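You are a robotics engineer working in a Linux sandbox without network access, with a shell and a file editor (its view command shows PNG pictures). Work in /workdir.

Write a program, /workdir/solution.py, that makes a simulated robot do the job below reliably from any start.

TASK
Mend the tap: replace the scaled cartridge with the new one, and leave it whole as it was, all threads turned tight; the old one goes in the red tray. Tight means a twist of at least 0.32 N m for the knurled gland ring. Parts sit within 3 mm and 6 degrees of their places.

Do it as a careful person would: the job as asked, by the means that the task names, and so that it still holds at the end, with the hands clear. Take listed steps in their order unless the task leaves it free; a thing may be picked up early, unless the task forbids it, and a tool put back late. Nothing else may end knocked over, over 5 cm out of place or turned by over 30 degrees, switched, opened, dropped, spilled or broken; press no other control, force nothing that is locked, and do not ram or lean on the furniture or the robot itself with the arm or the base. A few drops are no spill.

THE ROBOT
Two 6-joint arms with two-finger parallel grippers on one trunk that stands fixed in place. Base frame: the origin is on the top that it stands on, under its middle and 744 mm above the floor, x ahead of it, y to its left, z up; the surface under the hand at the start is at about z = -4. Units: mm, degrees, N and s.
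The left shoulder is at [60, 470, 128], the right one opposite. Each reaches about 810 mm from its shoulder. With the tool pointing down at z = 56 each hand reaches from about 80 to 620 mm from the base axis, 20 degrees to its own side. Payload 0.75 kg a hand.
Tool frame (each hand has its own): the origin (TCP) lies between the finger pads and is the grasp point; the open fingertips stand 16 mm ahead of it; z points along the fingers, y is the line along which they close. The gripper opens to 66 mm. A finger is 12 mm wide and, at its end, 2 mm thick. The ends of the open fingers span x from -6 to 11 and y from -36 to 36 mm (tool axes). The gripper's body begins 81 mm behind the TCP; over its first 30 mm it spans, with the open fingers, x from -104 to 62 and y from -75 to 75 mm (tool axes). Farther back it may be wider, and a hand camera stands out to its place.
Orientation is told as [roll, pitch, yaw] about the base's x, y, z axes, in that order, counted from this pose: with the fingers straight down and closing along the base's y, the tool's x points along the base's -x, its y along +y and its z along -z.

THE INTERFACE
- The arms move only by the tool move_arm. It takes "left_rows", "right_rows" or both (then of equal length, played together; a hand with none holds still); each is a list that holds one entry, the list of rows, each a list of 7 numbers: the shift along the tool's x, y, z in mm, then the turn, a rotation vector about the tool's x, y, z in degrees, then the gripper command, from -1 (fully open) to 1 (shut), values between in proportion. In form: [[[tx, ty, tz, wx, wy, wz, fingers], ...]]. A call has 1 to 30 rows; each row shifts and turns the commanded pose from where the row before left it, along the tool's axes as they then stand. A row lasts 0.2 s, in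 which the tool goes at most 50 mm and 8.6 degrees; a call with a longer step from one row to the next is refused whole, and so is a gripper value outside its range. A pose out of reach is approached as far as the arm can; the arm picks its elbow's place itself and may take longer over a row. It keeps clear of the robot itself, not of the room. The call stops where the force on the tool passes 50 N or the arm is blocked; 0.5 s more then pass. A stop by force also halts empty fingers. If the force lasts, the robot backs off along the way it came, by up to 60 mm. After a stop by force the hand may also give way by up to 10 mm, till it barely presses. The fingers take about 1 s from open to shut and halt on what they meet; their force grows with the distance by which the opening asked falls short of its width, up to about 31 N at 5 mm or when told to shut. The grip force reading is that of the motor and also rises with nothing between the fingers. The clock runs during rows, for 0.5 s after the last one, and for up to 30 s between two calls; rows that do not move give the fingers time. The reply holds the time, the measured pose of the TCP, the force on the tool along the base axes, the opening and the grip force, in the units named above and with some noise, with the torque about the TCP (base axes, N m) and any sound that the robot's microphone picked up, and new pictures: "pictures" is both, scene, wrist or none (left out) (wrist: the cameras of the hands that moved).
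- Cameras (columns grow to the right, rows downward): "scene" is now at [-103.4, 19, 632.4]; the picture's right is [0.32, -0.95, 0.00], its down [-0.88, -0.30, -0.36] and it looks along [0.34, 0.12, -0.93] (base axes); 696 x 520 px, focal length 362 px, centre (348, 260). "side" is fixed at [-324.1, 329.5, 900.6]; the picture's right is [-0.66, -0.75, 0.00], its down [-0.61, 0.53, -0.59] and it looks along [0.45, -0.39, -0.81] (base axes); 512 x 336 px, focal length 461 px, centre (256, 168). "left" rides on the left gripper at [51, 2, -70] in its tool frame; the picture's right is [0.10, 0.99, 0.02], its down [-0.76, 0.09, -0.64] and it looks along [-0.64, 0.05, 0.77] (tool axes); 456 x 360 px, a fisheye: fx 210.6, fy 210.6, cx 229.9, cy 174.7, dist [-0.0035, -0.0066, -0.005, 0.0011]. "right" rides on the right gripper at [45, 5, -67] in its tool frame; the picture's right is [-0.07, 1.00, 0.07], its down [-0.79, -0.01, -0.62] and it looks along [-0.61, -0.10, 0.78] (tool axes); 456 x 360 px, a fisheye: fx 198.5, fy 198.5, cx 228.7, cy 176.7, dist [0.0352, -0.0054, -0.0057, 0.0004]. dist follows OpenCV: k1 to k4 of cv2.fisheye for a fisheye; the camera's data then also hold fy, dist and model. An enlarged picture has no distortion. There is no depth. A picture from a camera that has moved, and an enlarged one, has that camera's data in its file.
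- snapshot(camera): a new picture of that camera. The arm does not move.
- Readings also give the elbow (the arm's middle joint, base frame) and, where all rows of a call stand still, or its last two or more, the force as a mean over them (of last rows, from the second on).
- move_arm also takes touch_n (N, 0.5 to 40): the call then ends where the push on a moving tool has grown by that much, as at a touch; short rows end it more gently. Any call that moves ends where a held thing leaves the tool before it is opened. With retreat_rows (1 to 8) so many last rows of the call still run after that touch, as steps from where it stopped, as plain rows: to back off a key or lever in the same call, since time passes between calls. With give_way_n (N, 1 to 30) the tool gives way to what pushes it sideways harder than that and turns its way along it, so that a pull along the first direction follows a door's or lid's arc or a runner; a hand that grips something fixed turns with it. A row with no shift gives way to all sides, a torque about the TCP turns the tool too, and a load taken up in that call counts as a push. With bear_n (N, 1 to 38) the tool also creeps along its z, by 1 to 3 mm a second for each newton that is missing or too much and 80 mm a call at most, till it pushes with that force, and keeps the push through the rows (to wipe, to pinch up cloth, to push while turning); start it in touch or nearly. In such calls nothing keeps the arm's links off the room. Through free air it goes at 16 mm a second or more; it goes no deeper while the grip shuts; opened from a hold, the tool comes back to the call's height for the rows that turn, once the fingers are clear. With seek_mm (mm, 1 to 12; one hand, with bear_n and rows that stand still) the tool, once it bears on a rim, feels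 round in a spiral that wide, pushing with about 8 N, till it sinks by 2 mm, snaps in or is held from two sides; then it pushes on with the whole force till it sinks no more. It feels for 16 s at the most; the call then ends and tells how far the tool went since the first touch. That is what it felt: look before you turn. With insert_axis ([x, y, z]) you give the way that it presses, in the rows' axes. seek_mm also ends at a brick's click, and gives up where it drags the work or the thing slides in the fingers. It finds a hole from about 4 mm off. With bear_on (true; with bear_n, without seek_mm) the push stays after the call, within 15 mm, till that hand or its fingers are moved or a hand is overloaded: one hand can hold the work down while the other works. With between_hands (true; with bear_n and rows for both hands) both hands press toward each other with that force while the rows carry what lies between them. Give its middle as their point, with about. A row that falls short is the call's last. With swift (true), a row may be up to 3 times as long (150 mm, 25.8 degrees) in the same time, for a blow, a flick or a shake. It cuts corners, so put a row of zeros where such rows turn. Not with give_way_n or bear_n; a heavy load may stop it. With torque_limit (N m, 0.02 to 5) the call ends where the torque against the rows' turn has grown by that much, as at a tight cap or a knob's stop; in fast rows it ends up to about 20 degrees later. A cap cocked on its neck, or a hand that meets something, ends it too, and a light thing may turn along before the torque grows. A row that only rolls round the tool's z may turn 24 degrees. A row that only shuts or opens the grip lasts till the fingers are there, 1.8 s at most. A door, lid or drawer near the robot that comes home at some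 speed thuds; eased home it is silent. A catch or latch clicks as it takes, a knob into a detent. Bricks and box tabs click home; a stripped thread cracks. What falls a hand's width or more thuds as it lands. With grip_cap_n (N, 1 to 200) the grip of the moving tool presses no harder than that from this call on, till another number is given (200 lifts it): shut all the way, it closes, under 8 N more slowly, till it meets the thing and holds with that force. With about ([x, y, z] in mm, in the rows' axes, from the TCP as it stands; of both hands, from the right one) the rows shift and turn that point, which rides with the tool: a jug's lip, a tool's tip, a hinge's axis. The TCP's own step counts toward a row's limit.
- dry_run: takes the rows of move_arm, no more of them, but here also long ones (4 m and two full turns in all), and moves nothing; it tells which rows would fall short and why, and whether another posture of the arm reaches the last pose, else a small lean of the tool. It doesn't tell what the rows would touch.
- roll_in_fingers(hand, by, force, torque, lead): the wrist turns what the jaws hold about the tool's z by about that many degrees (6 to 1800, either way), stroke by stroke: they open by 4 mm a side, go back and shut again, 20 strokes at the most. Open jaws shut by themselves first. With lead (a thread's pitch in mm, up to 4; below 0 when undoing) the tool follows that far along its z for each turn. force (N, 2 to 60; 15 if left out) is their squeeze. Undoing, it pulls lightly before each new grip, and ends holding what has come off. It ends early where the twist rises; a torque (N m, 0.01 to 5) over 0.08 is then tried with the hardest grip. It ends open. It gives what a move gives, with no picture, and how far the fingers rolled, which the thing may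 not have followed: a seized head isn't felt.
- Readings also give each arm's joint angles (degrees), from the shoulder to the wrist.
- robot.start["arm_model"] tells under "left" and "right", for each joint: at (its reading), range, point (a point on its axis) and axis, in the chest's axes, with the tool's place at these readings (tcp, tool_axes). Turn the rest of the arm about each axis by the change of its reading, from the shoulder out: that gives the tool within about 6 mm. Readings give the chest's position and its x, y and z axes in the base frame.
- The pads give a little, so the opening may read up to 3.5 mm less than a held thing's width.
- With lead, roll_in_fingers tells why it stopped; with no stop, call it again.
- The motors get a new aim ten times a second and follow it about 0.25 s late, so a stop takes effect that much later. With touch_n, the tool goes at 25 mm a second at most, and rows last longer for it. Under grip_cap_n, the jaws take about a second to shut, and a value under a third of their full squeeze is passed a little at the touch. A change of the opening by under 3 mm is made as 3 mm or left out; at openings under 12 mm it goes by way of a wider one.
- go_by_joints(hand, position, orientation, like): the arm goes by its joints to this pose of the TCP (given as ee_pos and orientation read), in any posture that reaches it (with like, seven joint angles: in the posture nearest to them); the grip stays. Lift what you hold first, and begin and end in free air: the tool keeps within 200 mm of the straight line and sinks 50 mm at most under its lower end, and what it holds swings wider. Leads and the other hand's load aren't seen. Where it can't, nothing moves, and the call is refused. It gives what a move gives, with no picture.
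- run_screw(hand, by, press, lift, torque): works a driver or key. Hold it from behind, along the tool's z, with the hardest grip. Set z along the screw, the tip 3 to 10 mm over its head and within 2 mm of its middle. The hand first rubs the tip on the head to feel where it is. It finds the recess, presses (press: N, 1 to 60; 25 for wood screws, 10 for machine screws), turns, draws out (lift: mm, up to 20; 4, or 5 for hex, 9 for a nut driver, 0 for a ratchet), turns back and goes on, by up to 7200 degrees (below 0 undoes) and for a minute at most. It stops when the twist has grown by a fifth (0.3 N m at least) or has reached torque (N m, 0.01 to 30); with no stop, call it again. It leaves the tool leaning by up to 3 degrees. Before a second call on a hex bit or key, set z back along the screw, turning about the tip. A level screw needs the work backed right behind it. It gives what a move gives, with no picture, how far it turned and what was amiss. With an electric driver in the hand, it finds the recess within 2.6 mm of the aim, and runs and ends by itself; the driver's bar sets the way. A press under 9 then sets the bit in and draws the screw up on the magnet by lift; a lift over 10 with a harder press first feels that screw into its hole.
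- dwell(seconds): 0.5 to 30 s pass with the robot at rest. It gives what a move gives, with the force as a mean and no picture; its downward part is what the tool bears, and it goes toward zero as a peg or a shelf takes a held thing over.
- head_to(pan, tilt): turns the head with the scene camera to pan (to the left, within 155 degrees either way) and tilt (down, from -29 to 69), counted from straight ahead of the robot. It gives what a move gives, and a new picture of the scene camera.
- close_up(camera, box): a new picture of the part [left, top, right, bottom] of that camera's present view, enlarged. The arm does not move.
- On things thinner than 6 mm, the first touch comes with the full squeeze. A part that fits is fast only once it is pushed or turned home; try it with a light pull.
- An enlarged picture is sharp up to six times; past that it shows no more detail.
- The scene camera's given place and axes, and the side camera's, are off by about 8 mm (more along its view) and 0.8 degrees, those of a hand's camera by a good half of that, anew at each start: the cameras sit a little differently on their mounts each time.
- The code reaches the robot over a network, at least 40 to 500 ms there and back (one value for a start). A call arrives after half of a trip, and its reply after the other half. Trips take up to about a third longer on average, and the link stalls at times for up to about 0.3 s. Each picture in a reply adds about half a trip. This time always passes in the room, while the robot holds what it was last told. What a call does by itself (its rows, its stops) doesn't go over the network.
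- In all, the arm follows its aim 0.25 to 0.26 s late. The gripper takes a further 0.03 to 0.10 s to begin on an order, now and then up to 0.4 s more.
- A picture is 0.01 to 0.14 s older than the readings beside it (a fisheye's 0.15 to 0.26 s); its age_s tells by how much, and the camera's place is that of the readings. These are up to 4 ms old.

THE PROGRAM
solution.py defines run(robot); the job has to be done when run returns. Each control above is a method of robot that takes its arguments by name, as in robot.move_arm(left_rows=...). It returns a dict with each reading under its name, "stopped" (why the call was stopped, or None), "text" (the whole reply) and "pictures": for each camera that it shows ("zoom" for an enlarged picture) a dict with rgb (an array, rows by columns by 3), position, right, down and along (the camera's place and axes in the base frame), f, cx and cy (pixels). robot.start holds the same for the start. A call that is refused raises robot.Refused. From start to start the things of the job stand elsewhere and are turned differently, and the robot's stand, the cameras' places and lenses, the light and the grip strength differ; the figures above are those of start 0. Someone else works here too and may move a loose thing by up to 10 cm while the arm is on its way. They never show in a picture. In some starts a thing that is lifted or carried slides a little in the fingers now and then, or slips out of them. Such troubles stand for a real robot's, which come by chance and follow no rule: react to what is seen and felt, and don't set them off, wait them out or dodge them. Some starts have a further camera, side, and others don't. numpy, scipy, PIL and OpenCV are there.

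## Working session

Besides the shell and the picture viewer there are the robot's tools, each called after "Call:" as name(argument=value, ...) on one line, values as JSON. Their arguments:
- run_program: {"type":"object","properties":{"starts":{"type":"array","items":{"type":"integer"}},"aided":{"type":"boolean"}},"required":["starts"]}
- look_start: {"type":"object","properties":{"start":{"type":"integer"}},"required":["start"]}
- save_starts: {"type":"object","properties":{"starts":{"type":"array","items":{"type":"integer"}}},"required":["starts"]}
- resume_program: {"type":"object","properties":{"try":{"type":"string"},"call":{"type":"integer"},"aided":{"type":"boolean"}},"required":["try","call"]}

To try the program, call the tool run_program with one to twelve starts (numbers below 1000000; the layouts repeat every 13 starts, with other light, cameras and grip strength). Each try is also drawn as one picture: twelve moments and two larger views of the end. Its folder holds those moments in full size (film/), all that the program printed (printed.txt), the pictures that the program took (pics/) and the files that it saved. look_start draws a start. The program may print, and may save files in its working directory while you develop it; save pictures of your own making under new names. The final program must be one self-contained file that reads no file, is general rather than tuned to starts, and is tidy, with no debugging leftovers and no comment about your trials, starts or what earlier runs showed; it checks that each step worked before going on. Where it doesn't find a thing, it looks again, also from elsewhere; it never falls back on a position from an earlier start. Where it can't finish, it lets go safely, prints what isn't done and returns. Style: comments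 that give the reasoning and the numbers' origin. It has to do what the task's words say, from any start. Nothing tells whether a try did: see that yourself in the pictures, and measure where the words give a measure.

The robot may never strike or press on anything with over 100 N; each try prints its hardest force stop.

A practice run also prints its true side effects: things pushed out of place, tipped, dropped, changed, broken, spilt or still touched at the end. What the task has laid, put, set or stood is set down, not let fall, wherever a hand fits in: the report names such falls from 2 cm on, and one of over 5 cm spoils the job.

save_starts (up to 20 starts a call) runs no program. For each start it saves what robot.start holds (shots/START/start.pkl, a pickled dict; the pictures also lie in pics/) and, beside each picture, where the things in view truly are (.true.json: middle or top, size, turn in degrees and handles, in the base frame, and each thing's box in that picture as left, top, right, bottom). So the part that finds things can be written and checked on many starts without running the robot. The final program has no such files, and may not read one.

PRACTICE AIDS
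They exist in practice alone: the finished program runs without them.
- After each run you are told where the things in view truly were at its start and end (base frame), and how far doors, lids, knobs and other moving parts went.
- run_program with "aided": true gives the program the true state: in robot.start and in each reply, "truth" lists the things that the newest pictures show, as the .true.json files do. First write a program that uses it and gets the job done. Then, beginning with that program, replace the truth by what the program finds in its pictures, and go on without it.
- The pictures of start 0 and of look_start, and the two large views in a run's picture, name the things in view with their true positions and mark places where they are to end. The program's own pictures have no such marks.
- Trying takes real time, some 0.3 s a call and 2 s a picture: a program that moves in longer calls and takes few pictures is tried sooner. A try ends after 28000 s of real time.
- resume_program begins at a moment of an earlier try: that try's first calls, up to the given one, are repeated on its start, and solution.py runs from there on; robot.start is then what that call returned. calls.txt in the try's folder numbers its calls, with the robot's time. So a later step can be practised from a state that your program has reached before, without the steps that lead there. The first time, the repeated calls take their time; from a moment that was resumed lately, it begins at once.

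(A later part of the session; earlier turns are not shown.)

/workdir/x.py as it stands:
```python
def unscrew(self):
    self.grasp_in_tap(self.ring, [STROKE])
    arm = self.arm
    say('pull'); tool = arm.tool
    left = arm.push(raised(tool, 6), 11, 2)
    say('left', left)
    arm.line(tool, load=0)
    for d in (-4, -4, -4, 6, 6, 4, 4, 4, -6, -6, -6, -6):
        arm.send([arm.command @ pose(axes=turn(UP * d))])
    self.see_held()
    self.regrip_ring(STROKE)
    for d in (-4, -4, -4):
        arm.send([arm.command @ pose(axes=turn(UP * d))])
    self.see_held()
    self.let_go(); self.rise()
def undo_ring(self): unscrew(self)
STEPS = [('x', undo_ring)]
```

View /workdir/tmp/a.png

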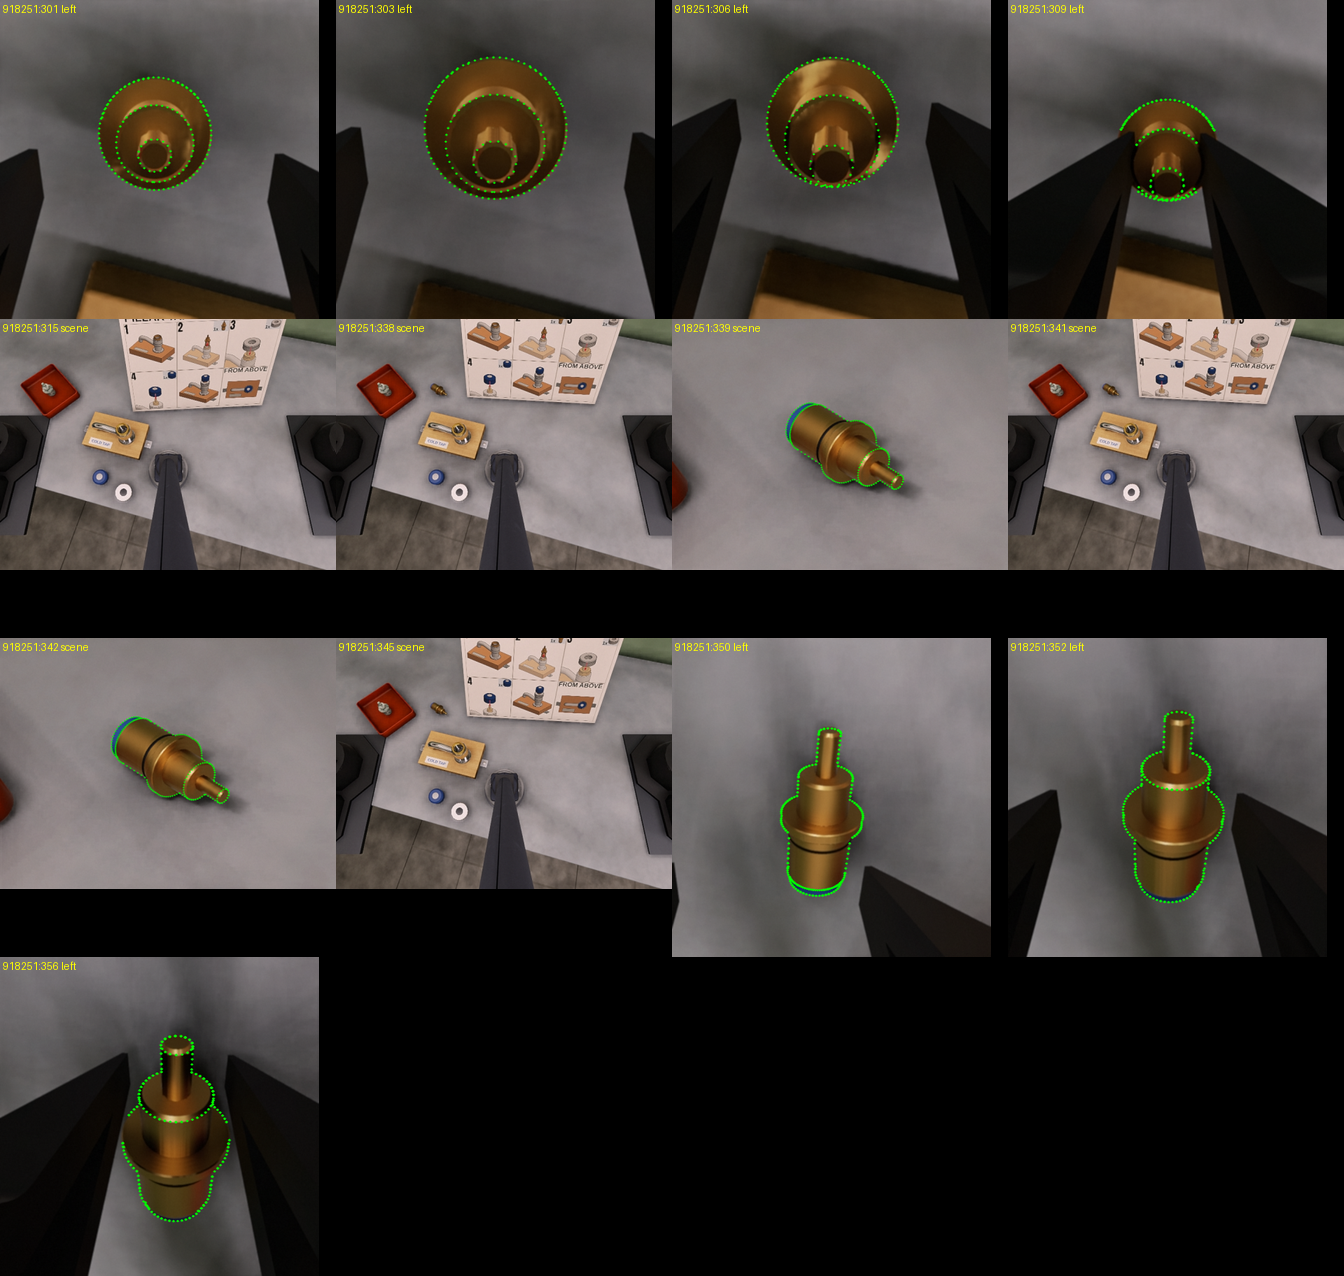

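```bash
cd /workdir && ls && cat build.sh && wc -l src/*.py && diff -r src src_094 | head -200
```

```text
blue.py
build.sh
callof.py
casts.py
casts2.py
core.py
dev.py
dirs.py
draw.py
e1.py
ed.py
edge0.py
edge1.py
edge2.py
edge3.py
edge4.py
ends.py
final_060.py
final_065.py
final_079.py
final_090.py
final_094.py
fl.py
gl.py
joints.py
jplot.py
kin.py
kn.py
lp.py
mont.py
mouth.py
mv.py
off.py
off2.py
off3.py
old
p2.py
pics
pics.py
pz.py
q.py
rad.py
refit.py
runs
shots
show.sh
solution.py
spots.py
src
src_030
src_031
src_037
src_048
src_054
src_057
src_058
src_061
src_065
src_072
src_078
src_090
src_094
st.py
start0
steps.sh
tmp
trays.py
tune.py
tune2.py
tune3.py
tune4.py
tune5.py
vis0.py
x.py
x1.py
x10.py
x11.py
x12.py
x13.py
x14.py
x15.py
x16.py
x17.py
x18.py
x19.py
x2.py
x20.py
x21.py
x22.py
x23.py
x24.py
x3.py
x4.py
x5.py
x6.py
x7.py
x8.py
x9.py
xh.py
xs.py
yaws.py
zf.sh
#!/bin/bash
# build.sh -> final solution;  build.sh dev [x.py [RUN CALL]] -> with logging (an experiment's run, a resumed state)
cd /workdir
: > tmp/state.py
if [ -n "$3" ]; then python3 -c "
import pickle,base64
L=pickle.load(open('$3/log.pkl','rb'));print('BASE=${5:-$4}');print('STATE=',base64.b64encode(L[$4]['state']));print('STEP=',repr(L[$4].get('step')))" > tmp/state.py; fi
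if [ -z "$1" ]; then cat src/*.py > solution.py; else cat src/*.py $2 tmp/state.py dev.py > solution.py; fi
python3 -c "import ast;ast.parse(open('solution.py').read())"; cat src/*.py > core.py
  115 src/10_base.py
  176 src/20_picture.py
  105 src/30_tapfit.py
  177 src/35_parts.py
  269 src/40_arm.py
  146 src/50_survey.py
  570 src/60_hands.py
  265 src/70_job.py
 1823 total
diff -r src/35_parts.py src_094/35_parts.py
53,55c53
<         if self.lies and self.top_is_free:
<             return self.profile[-1] - [0, PAD + 2]
<         return self.standing_hold + [0, 7 * self.lies]  # from the side, the fingers' breadth has to clear the flange
---
>         return self.profile[-1] - [0, PAD + 2] if self.lies and self.top_is_free else self.standing_hold
diff -r src/60_hands.py src_094/60_hands.py
24,25c24
<     which is 18 mm over the table. They are 10 mm wide, so that on a standing
<     part a lean lowers one corner, and the hand has to stay that much higher.
---
>     which is 18 mm over the table.
29,30c28
<     pivot = raised(part.attitude @ part.pivot, 5 * abs(np.sin(np.radians(lean))) * part.stands)
<     return pose([aside, 0, TIP - past]) @ inverse(tool_down(pivot[:3, 3], yaw, lean))
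---
>     return pose([aside, 0, TIP - past]) @ inverse(tool_down((part.attitude @ part.pivot)[:3, 3], yaw, lean))
63,65d60
<     def failures_at(self, place):
<         return sum(length((snag - place)[:2]) < 50 for snag in self.snags) // 2
< 
123c118
<         """Finds a loose part up to `slack` mm from its frame or one of `frames`; gives how much too high it seems."""
---
>         """Finds a part on the table or the block, up to `slack` mm from its frame or from one of `frames`."""
137,139c132
<         x, y, z = ((seen - part.frame) @ part.pivot)[:3, 3]
<         part.frame = pose([x, y, 0]) @ part.frame
<         return z
---
>         part.frame = pose(((seen - part.frame) @ part.pivot)[:3, 3] * [1, 1, 0]) @ part.frame
194,198c187
<         """Whether a part is on the table, on the block or in the tray. Looks first where it was left.
< 
<         Likenesses are ruled out: the pillar; the leaflet's lines, which do not fit
<         at the same place from two sides; and where the hand has twice come in vain.
<         """
---
>         """Whether a part is on the table, on the block or in the tray. Looks first where it was left."""
200d188
<         hints = [last]
202,205c190,193
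<             earlier = np.array(hints)
<             places = [place for place in (*hints, *self.likely_places(part, picture)) if not self.at_tap(pose(place))]
<             places.sort(key=lambda place: length(earlier - place).min())
<             for place in sorted(places[:8], key=lambda place: self.failures_at(place) // 2):
---
>             places = [place for place in (last, *self.likely_places(part, picture)) if not self.at_tap(pose(place))]
>             places = sorted(places, key=lambda place: length(place - last))[:8]
>             # Where the hand has come in vain there may be a mere likeness, so those places come last.
>             for place in sorted(places, key=lambda place: sum(length((snag - place)[:2]) < 50 for snag in self.snags)):
208,211c196
<                     spot = part.ground[:3, 3]
<                     if spot[0] > self.survey.tap[0, 3] + 80 and length(earlier - spot).min() > 15:
<                         hints.append(spot)
<                     elif not self.at_tap(part.ground, 30):
---
>                     if not self.at_tap(part.ground, 30):  # any nearer, it is the pillar that looks like the part
360,363c345
<             heading = bearing(place - arm.shoulder)
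<             tools = [pose(place, turn(UP * (heading - roll))) @ inverse(grip) for roll in rolls]
<             # The hand strays, so where it has failed before, its way should also keep off the arm's own stand.
<             inward = pose(circle((5 - room) * (self.failures_at(place) > 0), 0, [heading])[0])
---
>             tools = [pose(place, turn(UP * (bearing(place - arm.shoulder) - roll))) @ inverse(grip) for roll in rolls]
369c351
<                     postures = [arm.posture_for(stage) for stage in (top, *inward @ descent[1:])]
---
>                     postures = [arm.posture_for(stage) for stage in descent]
470c452
<                 higher = self.see_loose(part, slack)
---
>                 self.see_loose(part, slack)
473,474c455
<             # Where the part seems high, the hand is low; its tips also touch 1 mm ahead of their outline.
<             arm.come_down(raised(part.frame, max(higher + 1, 0) * part.stands) @ inverse(grip), GRASP)
---
>             arm.come_down(part.frame @ inverse(grip), GRASP)
diff -r src/70_job.py src_094/70_job.py
13,14d12
<     tap_first = False
< 
221d218
<         height = self.height() if part and self.at_tap(self.arm.tool) else np.inf
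223,225c220
<             # What is lost before it is out of the tap mostly stays there, so every other try begins at the tap.
<             self.tap_first = height < 22 and not self.tap_first
<             part.frame = pose(self.seat(part)) if self.tap_first else None
---
>             part.frame = None
227c222
<         elif height < 10:
---
>         elif part and self.at_tap(self.arm.tool) and self.height() < 10:
```

```bash
cd /workdir && cat src/60_hands.py
```

```text
# ---------------------------------------------------------------- seeing and handling parts

TRAVEL = 185.0  # the TCP's height over the table at which whatever it holds clears the tap
ROLLS = sorted(range(-160, 161, 10), key=abs)  # of the wrist, in order of preference
LEANS = (0, 10, -10, 20, -20, 30)
TRAY_FLOOR = 4.0  # its thickness
PLAY = 22.0  # by how much the fingers are wider than a part as they come down round it
GRASP = [0.9, 1.8, 1.3]  # how far the tool may be off as the fingers shut; they centre it along y
FITS = 0.45  # of a model's edges, 0.55 to 0.95 fit the part itself, and under 0.4 other things
# How far a fit may shift and turn a part, in its own axes.
STANDING = [3, 3, 0.5, 0.2, 0.2, 0.01]
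LYING = [0.5, 3, 3, 6, 0.2, 0.01]
ON_FACET = [0.5, 3, 3, 6, 3, 0.01]  # the knob has flats, and lies at 84 to 90 degrees
IN_TAP = [0.1, 0.1, 1, 0.1, 0.1, 0.01]
SLID = [0.3, 0.2, 1, 0.01, 0.01, 0.01]
TILTED = [0.3, 0.2, 1, 0.3, 1, 0.01]


def grip_on(part, lean, yaw=0):
    """The pose in the tool's frame of the ground under a part that is taken as planned.

    The pads' middle lies 2.5 mm off the wrist's axis. The ring has to be on
    that axis to be turned. The tips go 11 mm past a lying cartridge's stem,
    which is 18 mm over the table. They are 10 mm wide, so that on a standing
    part a lean lowers one corner, and the hand has to stay that much higher.
    """
    aside = 0 if "ring" in part.name else 2.5
    past = 11 if part.lies else PAD
    pivot = raised(part.attitude @ part.pivot, 5 * abs(np.sin(np.radians(lean))) * part.stands)
    return pose([aside, 0, TIP - past]) @ inverse(tool_down(pivot[:3, 3], yaw, lean))


class Hands:
    """Both arms, of which one works at a time while the other rests."""

    def __init__(self, robot):
        self.arms = {side: Arm(robot, side) for side in ("left", "right")}
        self.survey = Survey(robot, self.arms)
        self.arm = self.arms["right"]
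        self.parts, self.tray = (), None
        self.snags = []  # where the fingers have failed to get down
        self.held = self.grip = None  # the part in the working hand, and its pose there

    # Places

    def seat(self, part):
        return self.survey.tap[:3, 3] + UP * part.seat

    def height(self):
        """How far the held part is over its seat."""
        return (self.arm.tool @ self.grip)[2, 3] - self.seat(self.held)[2]

    def at_tap(self, frame, within=20):
        return length(frame[:2, 3] - self.survey.tap[:2, 3]) < within

    def on_block(self, place):
        x, y, _ = self.survey.from_tap(pose(place))[:3, 3]
        return BLOCK_X[0] < x < BLOCK_X[1] and BLOCK_Y[0] < y < BLOCK_Y[1]

    def in_tray(self, place):
        return self.tray is not None and length(place - self.tray) < 65  # half its width

    def failures_at(self, place):
        return sum(length((snag - place)[:2]) < 50 for snag in self.snags) // 2

    def nearest_arm(self, place):
        return min(self.arms.values(), key=lambda arm: length(place - arm.shoulder))

    def other_arm(self, arm):
        return self.arms["left" if arm.side == "right" else "right"]

    # Seeing

    def hand_in(self, picture, with_load=False):
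        """The mask of the working hand's fingers in a picture of its own camera."""
        solids = finger_solids(self.arm.width)
        if with_load:
            solids += [carry(self.grip, solid) for solid in self.held.solids()]
        mask = picture.covered([carry(self.arm.tool, solid) for solid in solids])
        return cv2.dilate(mask, np.ones((13, 13), np.uint8))

    def fit(self, part, guesses, shifts, camera=None):
        """Looks at a part; gives its true pose and the share of its edges that fit.

        Each guess is a frame, which may be off by one of `shifts`, and the freedom to refine it.
        """
        reach = part.radius + 4
        box = grid([-reach, reach], [-reach, reach], [-4, part.height + 4])
        room = [carry(frame, box) + shift for frame, _ in guesses for shift in grid(*zip(shifts.min(0), shifts.max(0)))]
        picture = self.survey.close_up(camera or self.arm.side, np.vstack(room))
        hidden = self.hand_in(picture) * (camera != "scene")

        def edges(seen):
            points, tangents = part.edges(picture, part.pivot @ seen, hidden)
            points = points - part.pivot[:3, 3]
            on_tap = carry(inverse(self.survey.tap) @ picture.frame @ inverse(seen), points) / self.survey.scale
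            free = (length(on_tap[:, :2]) > RIM[0]) | (on_tap[:, 2] > RIM[1] + 6)  # the thread's edges mislead
            return points[free], tangents[free]

        fits = [(0.0, guesses[0][0], 0.0)]
        for frame, freedom in guesses:
            seen = inverse(frame @ part.pivot) @ picture.frame
            for _ in range(2 if freedom in (LYING, ON_FACET) else 1):  # once turned, it needs shifting anew
                axes = (picture.frame @ inverse(seen))[:3, :3]
                seen = shift_onto(picture, picture.rgb, edges(seen), seen, shifts @ axes, 4)
                seen, _, share = fit_edges(picture, picture.rgb, edges, seen, freedom, (10, 7, 5))
            shape = picture.covered(part.solids(), part.pivot @ seen)
            if not share or (shape > hidden).sum() < shape.sum() / 3 or part.is_other(picture, shape > hidden):
                continue
            if part.is_reversed(picture, part.pivot @ seen):
                continue
            sharpness = sharpness_along(picture, edges(seen), seen)
            # Clutter can favour a wrong guess by 0.08, so the likely ones get that much of a start.
            likely = frame is guesses[0][0] or frame[2, 2] < -0.5
            if not (likely or part.colour or frame[2, 2] > 0.5) and min(share, sharpness) < 0.5:
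                continue  # any straight line fits nearly half of a ring that is on its edge
            fits.append((sharpness + 0.08 * likely, picture.frame @ inverse(part.pivot @ seen), share))
            if share > 0.75:
                break
        return max(fits, key=lambda fit: fit[0])[1:]

    def see_loose(self, part, slack, camera=None, frames=None):
        """Finds a loose part up to `slack` mm from its frame or one of `frames`; gives how much too high it seems."""
        steps, frames = np.linspace(-slack, slack, 31), frames or [part.frame]
        lying = ON_FACET if part.colour == BLUE else LYING
        guesses = [(frame, STANDING if abs(frame[2, 2]) > 0.5 else lying) for frame in frames]
        shifts = grid(steps, steps, [0])
        seen, share = self.fit(part, guesses, shifts, camera)
        if part.face and FITS / 2 < share < FITS and frames[0][2, 2] > 0.5:
            seen, share = self.fit(part.face, guesses[:1], shifts, camera)
        if share < FITS:
            raise Trouble(f"{part.name} is not where it was")
        # Its height and tilt are known better than they are seen.
        part.frame = max(frames, key=lambda frame: frame[:3, 2] @ seen[:3, 2])
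        if part.lies:
            part.frame = pose(axes=turn(UP * (bearing(seen[:3, 2]) - bearing(part.frame[:3, 2])))) @ part.frame
        x, y, z = ((seen - part.frame) @ part.pivot)[:3, 3]
        part.frame = pose([x, y, 0]) @ part.frame
        return z

    def see_in_tap(self, part):
        """How far a part is over its seat; 0 if it is not made out, for the fingers to try."""
        steps = np.arange(-1, 1.1, 0.5)
        frame, share = self.fit(part, [(pose(self.seat(part)), IN_TAP)], grid(steps, steps, np.arange(-1, 24)))
        return frame[2, 3] - self.seat(part)[2] if share > FITS else 0

    def still_held(self):
        """The pads give, so that the opening reads about 1 mm less than the part's width."""
        return abs(self.arm.width + 1 - self.held.width) < 3

    def see_held(self):
        """Finds how the held part sits in the fingers, since it may have slid."""
        if not self.still_held():
            raise Trouble(f"{self.held.name} has left the fingers")
        frame = self.arm.tool @ self.grip
        # One that was upside down is seen along its axis, so that no tilt shows.
        tilts = sorted(range(-16, 17, 4), key=abs) if self.held.stands or self.held.lies else ()
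        guesses = [(frame, SLID)] + [(self.held.tilted(frame, tilt), TILTED) for tilt in tilts]
        shifts = grid(np.arange(-5, 5.1, 0.5), [0], np.arange(-4, 14, 0.5)) @ self.arm.tool[:3, :3].T
        frame, share = self.fit(self.held, guesses, shifts)
        if share > 0.5:
            self.grip = inverse(self.arm.tool) @ frame

    def table_view(self):
        """A picture of the table from the head, with both arms out of the way."""
        self.rest(self.arm)
        return self.survey.close_up("scene", grid([-120, 340], [-430, 430], [self.survey.table]))

    def lookouts(self):
        """Cameras and their pictures of the table: the head, then each hand over its half and behind the mast."""
        yield "scene", self.table_view()
        for arm in (self.arm, self.other_arm(self.arm)):
            self.use(arm)
            arm.fingers(OPENING)
            side = np.sign(arm.shoulder[1])
            for x, yaw, xs, ys in ((110, 80, [-80, 300], [-40, 400]), (-10, 115, [-140, 40], [-40, 180])):
                arm.go_to(tool_down([x, side * 180, 260], -side * yaw, 10))
                yield arm.side, self.survey.close_up(arm.side, grid(xs, side * np.array(ys), [self.survey.table]))

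    def likely_places(self, part, picture):
        """The ground under each patch of a picture that has the part's colour and size, but for the tap's."""
        block, middle_height = BLOCK_TOP * self.survey.scale, min(part.height - 3, 20)
        tap = picture.covered([self.survey.on_tap(solid) for solid in (PILLAR, SPOUT)])
        _, _, stats, middles = cv2.connectedComponentsWithStats(part.patches(picture) & ~tap)
        for middle, area in zip(middles[1:], stats[1:, cv2.CC_STAT_AREA]):
            high, low = (picture.on_level(middle, self.survey.table + z + middle_height) - UP * middle_height
                         for z in (block, 0))
            place = high if self.on_block(high) else low + UP * TRAY_FLOOR * self.in_tray(low)
            radius = np.sqrt(area / np.pi) * carry(inverse(picture.frame), place)[2] / picture.f
            if 0.25 < radius / part.radius < 1.8 and place[0] < 400 and abs(place[1]) < 420:
                yield place

    def find(self, part):
        """Whether a part is on the table, on the block or in the tray. Looks first where it was left.

        Likenesses are ruled out: the pillar; the leaflet's lines, which do not fit
        at the same place from two sides; and where the hand has twice come in vain.
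        """
        last = (self.survey.tap if part.frame is None else part.ground)[:3, 3]
        hints = [last]
        for camera, picture in self.lookouts():
            earlier = np.array(hints)
            places = [place for place in (*hints, *self.likely_places(part, picture)) if not self.at_tap(pose(place))]
            places.sort(key=lambda place: length(earlier - place).min())
            for place in sorted(places[:8], key=lambda place: self.failures_at(place) // 2):
                with contextlib.suppress(Trouble):
                    self.see_loose(part, 15, camera, part.rests_at(place))
                    spot = part.ground[:3, 3]
                    if spot[0] > self.survey.tap[0, 3] + 80 and length(earlier - spot).min() > 15:
                        hints.append(spot)
                    elif not self.at_tap(part.ground, 30):
                        part.top_is_free = not self.is_crowded(carry(part.frame, [UP * part.height]), part)
                        return True
        part.frame = None
        return False

    def free_spots(self, arms, reach):
        """Places on the bare table within `reach` of these arms' shoulders, the roomiest first."""
        picture = self.table_view()
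        xs, ys = np.arange(-120, 320, 2), np.arange(-400, 400, 2)
        cells = grid(xs, ys, [self.survey.table])
        pixels = picture.pixels(cells).reshape(len(xs), len(ys), 2)
        # Soft shadows stay under this steepness; the edges of things pass it.
        steepness = ndimage.gaussian_gradient_magnitude(np.log(sample(picture.rgb, pixels).mean(2) + 0.05), 1)
        grey = sample(picture.grey().astype(np.uint8), pixels) > 0
        bare = (steepness < 0.035) & grey & picture.shows(pixels)
        room = 2 * ndimage.distance_transform_edt(np.pad(bare, 1))[1:-1, 1:-1].ravel()
        # Beside tall things the whole hand needs room: the head's mast on the
        # origin, and the leaflet, whose edges are the colourless ones ahead of the tap.
        ahead = np.maximum(cells[:, 0] - self.survey.tap[0, 3], 0)
        from_leaflet = 2 * ndimage.distance_transform_edt(bare | ndimage.binary_dilation(~grey, iterations=10)).ravel()
        from_tap = length(cells - self.survey.tap[:3, 3])
        from_shoulders = np.array([length((cells - arm.shoulder)[:, :2]) for arm in arms])
        leeway = np.min([room, from_leaflet - 0.35 * ahead, length(cells) - 85], axis=0)
        scores = np.minimum(leeway, 65) - 0.03 * from_tap - 0.25 * ahead
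        cramped = (room < 42) | (from_tap < 125) | (from_shoulders.min(0) < 190)
        scores[cramped | (from_shoulders.max(0) > reach)] = -np.inf
        spots = []
        while scores.max() > -np.inf and len(spots) < 12:
            spots.append(cells[scores.argmax()])
            scores[length(cells - spots[-1]) < 30] = -np.inf
        return spots

    def parking(self, arm):
        """Free places near an arm; first those where it need not lean, even if the part ends 10 mm nearer."""
        def must_lean(spot):
            heading = bearing(spot - arm.shoulder)
            return arm.posture_for(tool_down(spot + circle(-10, TRAVEL, [heading])[0], heading)) is None

        return sorted(self.free_spots([arm], 400), key=must_lean)

    def see_tray(self):
        """Finds the middle of the red tray's floor; gives whether something is in the tray."""
        self.rest(self.arm)
        level = self.survey.table + 18  # about half way up its walls
        for pan in (0, 40, -40):
            picture = self.survey.overview(pan)
            red = picture.coloured(RED)
            outlines, _ = cv2.findContours(red.astype(np.uint8), cv2.RETR_EXTERNAL, cv2.CHAIN_APPROX_SIMPLE)
            hulls = [cv2.convexHull(outline) for outline in outlines if cv2.contourArea(outline) > 1200]
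            # It shows about 125 by 155 mm large; furniture may be reddish too.
            sizes = [cv2.minAreaRect(np.float32(picture.on_level(hull[:, 0], level)[:, :2]))[1] for hull in hulls]
            hulls = [hull for hull, size in zip(hulls, sizes) if 85 < min(size) and max(size) < 210]
            if hulls:
                break
        else:
            raise Trouble("the red tray is nowhere to be seen")
        tray = cv2.fillConvexPoly(np.zeros(red.shape, np.uint8), max(hulls, key=cv2.contourArea), 1)
        middle = picture.on_level(np.argwhere(tray)[:, ::-1], level).mean(0)
< truncated lines 270-278 >
...(0, 360, 5)) for radius in (0, 12, 24, 36)])
        picture = self.survey.close_up(self.arm.side, place + circle(60, 0))
        pixels = picture.pixels(disc)
        free = picture.shows(pixels) & (sample(self.hand_in(picture, True), pixels) == 0)
        # With no table in the picture to balance it on, the tray's hue may be off.
        ground = picture.saturation > 0.4 if self.in_tray(place) else picture.grey()
        if (free & (sample(ground.astype(np.uint8), pixels) == 0)).sum() > 0.12 * len(disc):
            raise Trouble(f"the place for {self.held.name} has changed")

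    # Moving

    def use(self, arm):
        if arm is not self.arm:
            self.rest(self.arm)
        self.arm = arm

    def overhead(self, tool):
        """The pose at travelling height over this one; beside the mast, if that hangs over it."""
        x, y, _ = tool[:3, 3]
        if x < 0 and abs(y) < 90:
            y = 90 * np.sign(self.arm.shoulder[1])
        return pose([x, y, self.survey.table + TRAVEL], tool[:3, :3])

    def rise(self):
        if self.arm.tool[2, 3] < self.survey.table + TRAVEL - 12:
            self.arm.line(self.overhead(self.arm.tool), 12)

    def rest(self, arm):
        """Parks an arm high and ahead of its shoulder, where it hides nothing."""
        side = np.sign(arm.shoulder[1])
        goal = tool_down([276, side * 391, 330], -side * 20)
        if length(goal[:3, 3] - arm.tool[:3, 3]) > 30:
            self.rise()
            arm.go_to(goal)
        arm.by_joints(arm.command, arm.motors)  # a stop leaves the commanded pose uncertain by some degrees

    def clears_tap(self, tool, part, room):
        """Whether the hand keeps that far off the pillar and the spout, and its fingers, open for a part, 4 mm."""
        # The tap is empty while a cartridge lies about.
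        top = (RIM if part.lies and part.is_cartridge else KNOB_EDGE)[1]
        pieces = [(HAND, room)]
        if not self.at_tap(tool):
            fingers = [np.linspace(*ends, 20) for solid in finger_solids(min(part.width + PLAY, OPENING))
                       for ends in itertools.combinations(solid, 2)]
            pieces.append((np.vstack(fingers), 4))
        for points, least in pieces:
            x, y, z = carry(inverse(self.survey.tap) @ tool, points).T / self.survey.scale
            from_pillar = np.maximum(np.hypot(x, y) - 23, z - top)
            from_spout = np.max([abs(x - 50) - 50, abs(y) - 12, z - 89], axis=0)
            if min(from_pillar.min(), from_spout.min()) < least:
                return False
        return True

    def is_crowded(self, points, part):
        """Whether another part or a snag is near one of these points; 15 mm leave room for a finger."""
        things = [(snag, 0) for snag in self.snags]
        things += [(other.ground[:3, 3], other.radius) for other in self.parts
                   if other is not part and other.frame is not None and not self.at_tap(other.frame)]
        return any(length((points - middle)[:, :2]).min() < radius + 15 for middle, radius in things)

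    def overreach(self, tool):
        """Ranks a pose by how many centimetres the hand reaches beyond the block.

        The leaflet stands there, between the arms and leaning back, so that
        of two poses far beyond the block the one farther out is better.
        """
        x, y, z = carry(tool, HAND).T
        beyond = max(((x - 0.4 * (z - self.survey.table)).max() - self.survey.tap[0, 3] - BLOCK_Y[1]) // 10, 1)
        return beyond, -abs(y.mean()) * (beyond > 6)

    def way_over(self, part, places, grips, rolls=ROLLS):
        """The first place and grip with which the working hand can have a part at rest, or None.

        Gives the frame of the ground under the part, the grip and the route to travelling height over it.
        """
        def rank(tool):
            # At the height of the block's edge the fingers are 15 mm thick.
            on_edge = any(map(self.on_block, fingertips(tool, part.width + PLAY + 30))) > self.on_block(tool[:3, 3])
            return self.is_crowded(fingertips(tool, part.width + PLAY), part), on_edge, self.overreach(tool)

        arm = self.arm
        for place, room, grip in ((place, *rest) for place in places for rest in itertools.product((15, 5), grips)):
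            heading = bearing(place - arm.shoulder)
            tools = [pose(place, turn(UP * (heading - roll))) @ inverse(grip) for roll in rolls]
            # The hand strays, so where it has failed before, its way should also keep off the arm's own stand.
            inward = pose(circle((5 - room) * (self.failures_at(place) > 0), 0, [heading])[0])
            for tool in sorted(tools, key=rank):
                top = self.overhead(tool)
                middle, bottom = (raised(tool, (top - tool)[2, 3] * share) for share in (0.5, -0.05))
                descent = [top, *steps_to(top, middle, 50, 1), *steps_to(middle, bottom, 27, 1)]
                if self.clears_tap(tool, part, room) and room_at_mast(descent) >= room:
                    postures = [arm.posture_for(stage) for stage in (top, *inward @ descent[1:])]
                    route = all(posture is not None for posture in postures) and arm.clear_route(*postures, room=room)
                    if route:
                        return tool @ grip, grip, route
        return None

    def holds_on(self, part, leans):
        """The place, grips and rolls with which a loose part might be taken."""
        ground = part.ground
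        if not part.lies:
            return [ground[:3, 3]], [grip_on(part, lean) for lean in leans], ROLLS
        # It is round, so the hand may also lean sideways, and face either way along it.
        sideways = [part.toppled @ pose(axes=turn(UP * angle)) @ inverse(part.toppled) for angle in (0, 15, -15)]
        grips = [grip_on(part, *way) @ side for lean in leans for side in sideways for way in ((lean, 180), (-lean, 0))]
        grips.sort(key=lambda grip: self.overreach(ground @ inverse(grip)))
        return [ground[:3, 3]], grips, [bearing(ground[:3, 3] - self.arm.shoulder) - bearing(ground[:3, 0])]

    def can_take(self, arm, part, leans):
        self.use(arm)
        return self.way_over(part, *self.holds_on(part, leans)) is not None

    def go_over(self, part, places, grips, rolls=ROLLS):
        way = self.way_over(part, places, grips, rolls)
        if way is None:
            raise Trouble(f"the {self.arm.side} hand finds no way for {part.name}")
        frame, grip, route = way
        self.arm.swing(route)
        return frame, grip

    # Handling

    def close_on(self, part, grip):
        """Shuts the fingers on a part, allowing for how far the hand has come to rest off its aim."""
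        self.arm.fingers(0)
        off = carry(inverse(self.arm.tool @ grip), part.frame[:3, 3])
        self.held, self.grip = part, grip @ pose(off * [1, 0, 1])
        if not self.still_held():
            raise Trouble(f"the fingers missed {part.name}")

    def let_go(self, gap=14):
        """Takes the strain off the arm, lest it spring, and opens the fingers."""
        part, self.held = self.held, None
        self.arm.line(self.arm.tool, load=0)
        self.arm.fingers(max(part.width, self.arm.width) + gap)

    def grasp_in_tap(self, part, rolls=ROLLS):
        """Takes hold of a part in the tap; gives the tool's pose for the part at its seat."""
        arm = self.nearest_arm(self.seat(part))
        self.use(arm)
        arm.fingers(OPENING)
        frame, grip = self.go_over(part, [self.seat(part)], [grip_on(part, 0)], rolls)
        self.survey.sight(arm.side)
        frame[:3, 3] = self.seat(part)
        if part.is_cartridge:  # little of it shows, so the fingertips feel for its flange
            arm.fingers(part.width + 8)
            arm.come_down(raised(frame, 25) @ inverse(grip), [1.5, 1.5, 7])
            height = arm.push(raised(frame, -1) @ inverse(grip), 6, 2.5)
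        else:
            height = self.see_in_tap(part)
        part.frame = raised(frame, max(height, 0))
        arm.come_down(part.frame @ inverse(grip), GRASP)
        self.close_on(part, grip)
        return frame @ inverse(self.grip)

    def tips_at(self, part, height):
        """The upright tool's pose over a part in the tap, with the fingertips that high over the table."""
        return pose(self.survey.tap[:3, 3] + UP * (height - part.hold), part.frame[:3, :3]) @ inverse(grip_on(part, 0))

    def press_flange(self, most):
        """Eases the grip on a cartridge and presses on its flange; gives how far that is over its seat."""
        goal = self.tips_at(self.held, FLANGE * self.survey.scale + 1)  # the tips touch 1 mm ahead of their outline
        self.let_go(3)
        height = self.arm.push(goal, most, 2.5)
        self.arm.line(self.arm.tool, load=0)
        return height

    def feel_in(self, seated, height, slack):
        """Lowers the held part lightly to `height` over its seat; wiggles it if it stops over `slack` short."""
        for way in (None, *seated[:3, :2].T):
            if way is not None:
                self.arm.rock(way * 6)
            if self.height() < height or self.arm.push(raised(seated, height), 6) < slack:
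                return
        if self.height() > height + 7:
            raise Trouble(f"{self.held.name} does not find its way in")

    def lift_off(self, seated, height):
        """Draws the held part straight up till it is `height` over its seat, and then clear."""
        if self.height() < height and self.arm.push(raised(seated, height), 30, 2.5) > 3:
            raise Trouble(f"{self.held.name} does not come off")
        self.rise()
        self.see_held()

    def pick_up(self, part, leans):
        """Takes a loose part, looking at it anew on the way down."""
        arm = self.arm
        arm.fingers(part.width + PLAY)
        part.frame, grip = (frame @ part.attitude for frame in self.go_over(part, *self.holds_on(part, leans)))
        try:
            for height, slack in ((80 - part.hold * (not part.lies), 12), (32, 5)):
                arm.line(raised(part.frame @ inverse(grip), height), 15)
                higher = self.see_loose(part, slack)
            if part.lies and part.is_cartridge:
                arm.fingers(part.width + 8)  # it may have rolled against something
            # Where the part seems high, the hand is low; its tips also touch 1 mm ahead of their outline.
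            arm.come_down(raised(part.frame, max(higher + 1, 0) * part.stands) @ inverse(grip), GRASP)
        except Trouble:
            self.snags += list(fingertips(arm.tool, arm.width))
            raise
        self.see_loose(part, 4)
        self.close_on(part, grip)
        arm.line(raised(arm.tool, 12), 4)
        self.see_held()
        self.rise()

    def set_down(self, places, rolls=ROLLS):
        """Stands the held part at the first of these places that the hand can get to.

        Held across, a cartridge is laid. Ring and knob are too low for the hand
        to lean over 30 degrees, or 50 when they are on edge; so they are propped
        on a rim and tip the rest of the way.
        """
        arm, part = self.arm, self.held
        slant = np.degrees(np.arctan2(self.grip[2, 0], -self.grip[2, 2]))  # of the fingers to its axis
        attitude = at_rest = part.toppled if part.is_cartridge and slant > 60 else np.eye(4)
        if part.mouth and abs(slant) > 155:
            attitude = at_rest = part.upturned
        elif part.mouth and slant > 120:
            attitude, at_rest = part.propped(slant - 50), part.propped(90)
        elif part.mouth and slant > 35:
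            attitude = part.propped(slant - 30)
        ground, grip = self.go_over(part, places, [self.grip @ inverse(attitude)], rolls)
        if not self.on_block(ground[:3, 3]):
            self.check_ground(ground[:3, 3])
        arm.line(raised(ground @ inverse(grip), 20), 15)
        self.see_held()
        goal = ground @ attitude @ inverse(self.grip)
        arm.line(raised(goal, 5), 5)
        if arm.push(raised(goal, -7 - part.hold), 5) < 0.5:
            raise Trouble(f"there is nothing under {part.name}")
        part.frame = ground @ at_rest
        self.let_go()
        self.rise()

    def stand_up(self, part):
        """Stands up a part if it has toppled; one that is upside down is first put on its edge.

        The hand takes it leaning 32 degrees one way and sets it down leaning
        up to 50 the other way, from behind, where there is nothing; thus its
        body stays 30 mm over the table both times. Where there is no room to
        lean, the part is first laid elsewhere.
        """
        def is_hemmed_in(spot):  # by the mast or the leaflet
            return abs(spot[1]) < 150 or spot[0] > self.survey.tap[0, 3] + 50

        for _ in range(4):
            if part.stands:
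                return
            leans = (32, 0, 20, -20) if part.top_is_free else (0, -20)
            if not self.held:
                near = self.nearest_arm(part.frame[:3, 3])
                self.use(near if self.can_take(near, part, leans) else self.other_arm(near))
            spots = sorted(self.parking(self.arm), key=is_hemmed_in)
            if not self.held:
                self.pick_up(part, leans)
            self.set_down(spots, -np.sign(self.arm.shoulder[1]) * np.array([90, 70, 110]))
            if not self.find(part):
                break
        raise Trouble(f"{part.name} has toppled")

    def meeting_places(self):
        """Where both hands reach: that is little more than the middle line, where the block usually is."""
        for side in (-38, 38):
            spots = self.survey.on_tap(grid(range(60, 101, 10), [side], [BLOCK_TOP]))
            yield from sorted(spots[abs(spots[:, 1]) < 70], key=lambda spot: abs(spot[1]))
        yield from self.free_spots(self.arms.values(), 530)

    def fetch(self, part, arm):
        """Gets a loose or held part into that hand; the other one passes it on if need be."""
        if not self.held:
            if not self.can_take(arm, part, LEANS):
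                self.stand_up(part)
                self.use(self.other_arm(arm))
            self.pick_up(part, LEANS)
        if self.arm is not arm:
            self.set_down(self.meeting_places())
            self.use(arm)
            self.pick_up(part, LEANS)

    def offer(self, height, rolls=ROLLS):
        """Brings the held part onto the tap's axis, `height` over its seat; gives the tool's pose at the seat."""
        frame, _ = self.go_over(self.held, [self.seat(self.held)], [self.grip], rolls)
        self.survey.sight(self.arm.side)
        self.see_held()
        frame[:3, 3] = self.seat(self.held)
        self.held.frame, over = frame, raised(frame, height * self.survey.scale)
        self.arm.line(raised(over @ inverse(self.grip), 7), 8)
        self.see_held()
        self.arm.settle(over @ inverse(self.grip), [0.6, 0.6, 2])
        return frame @ inverse(self.grip)
```

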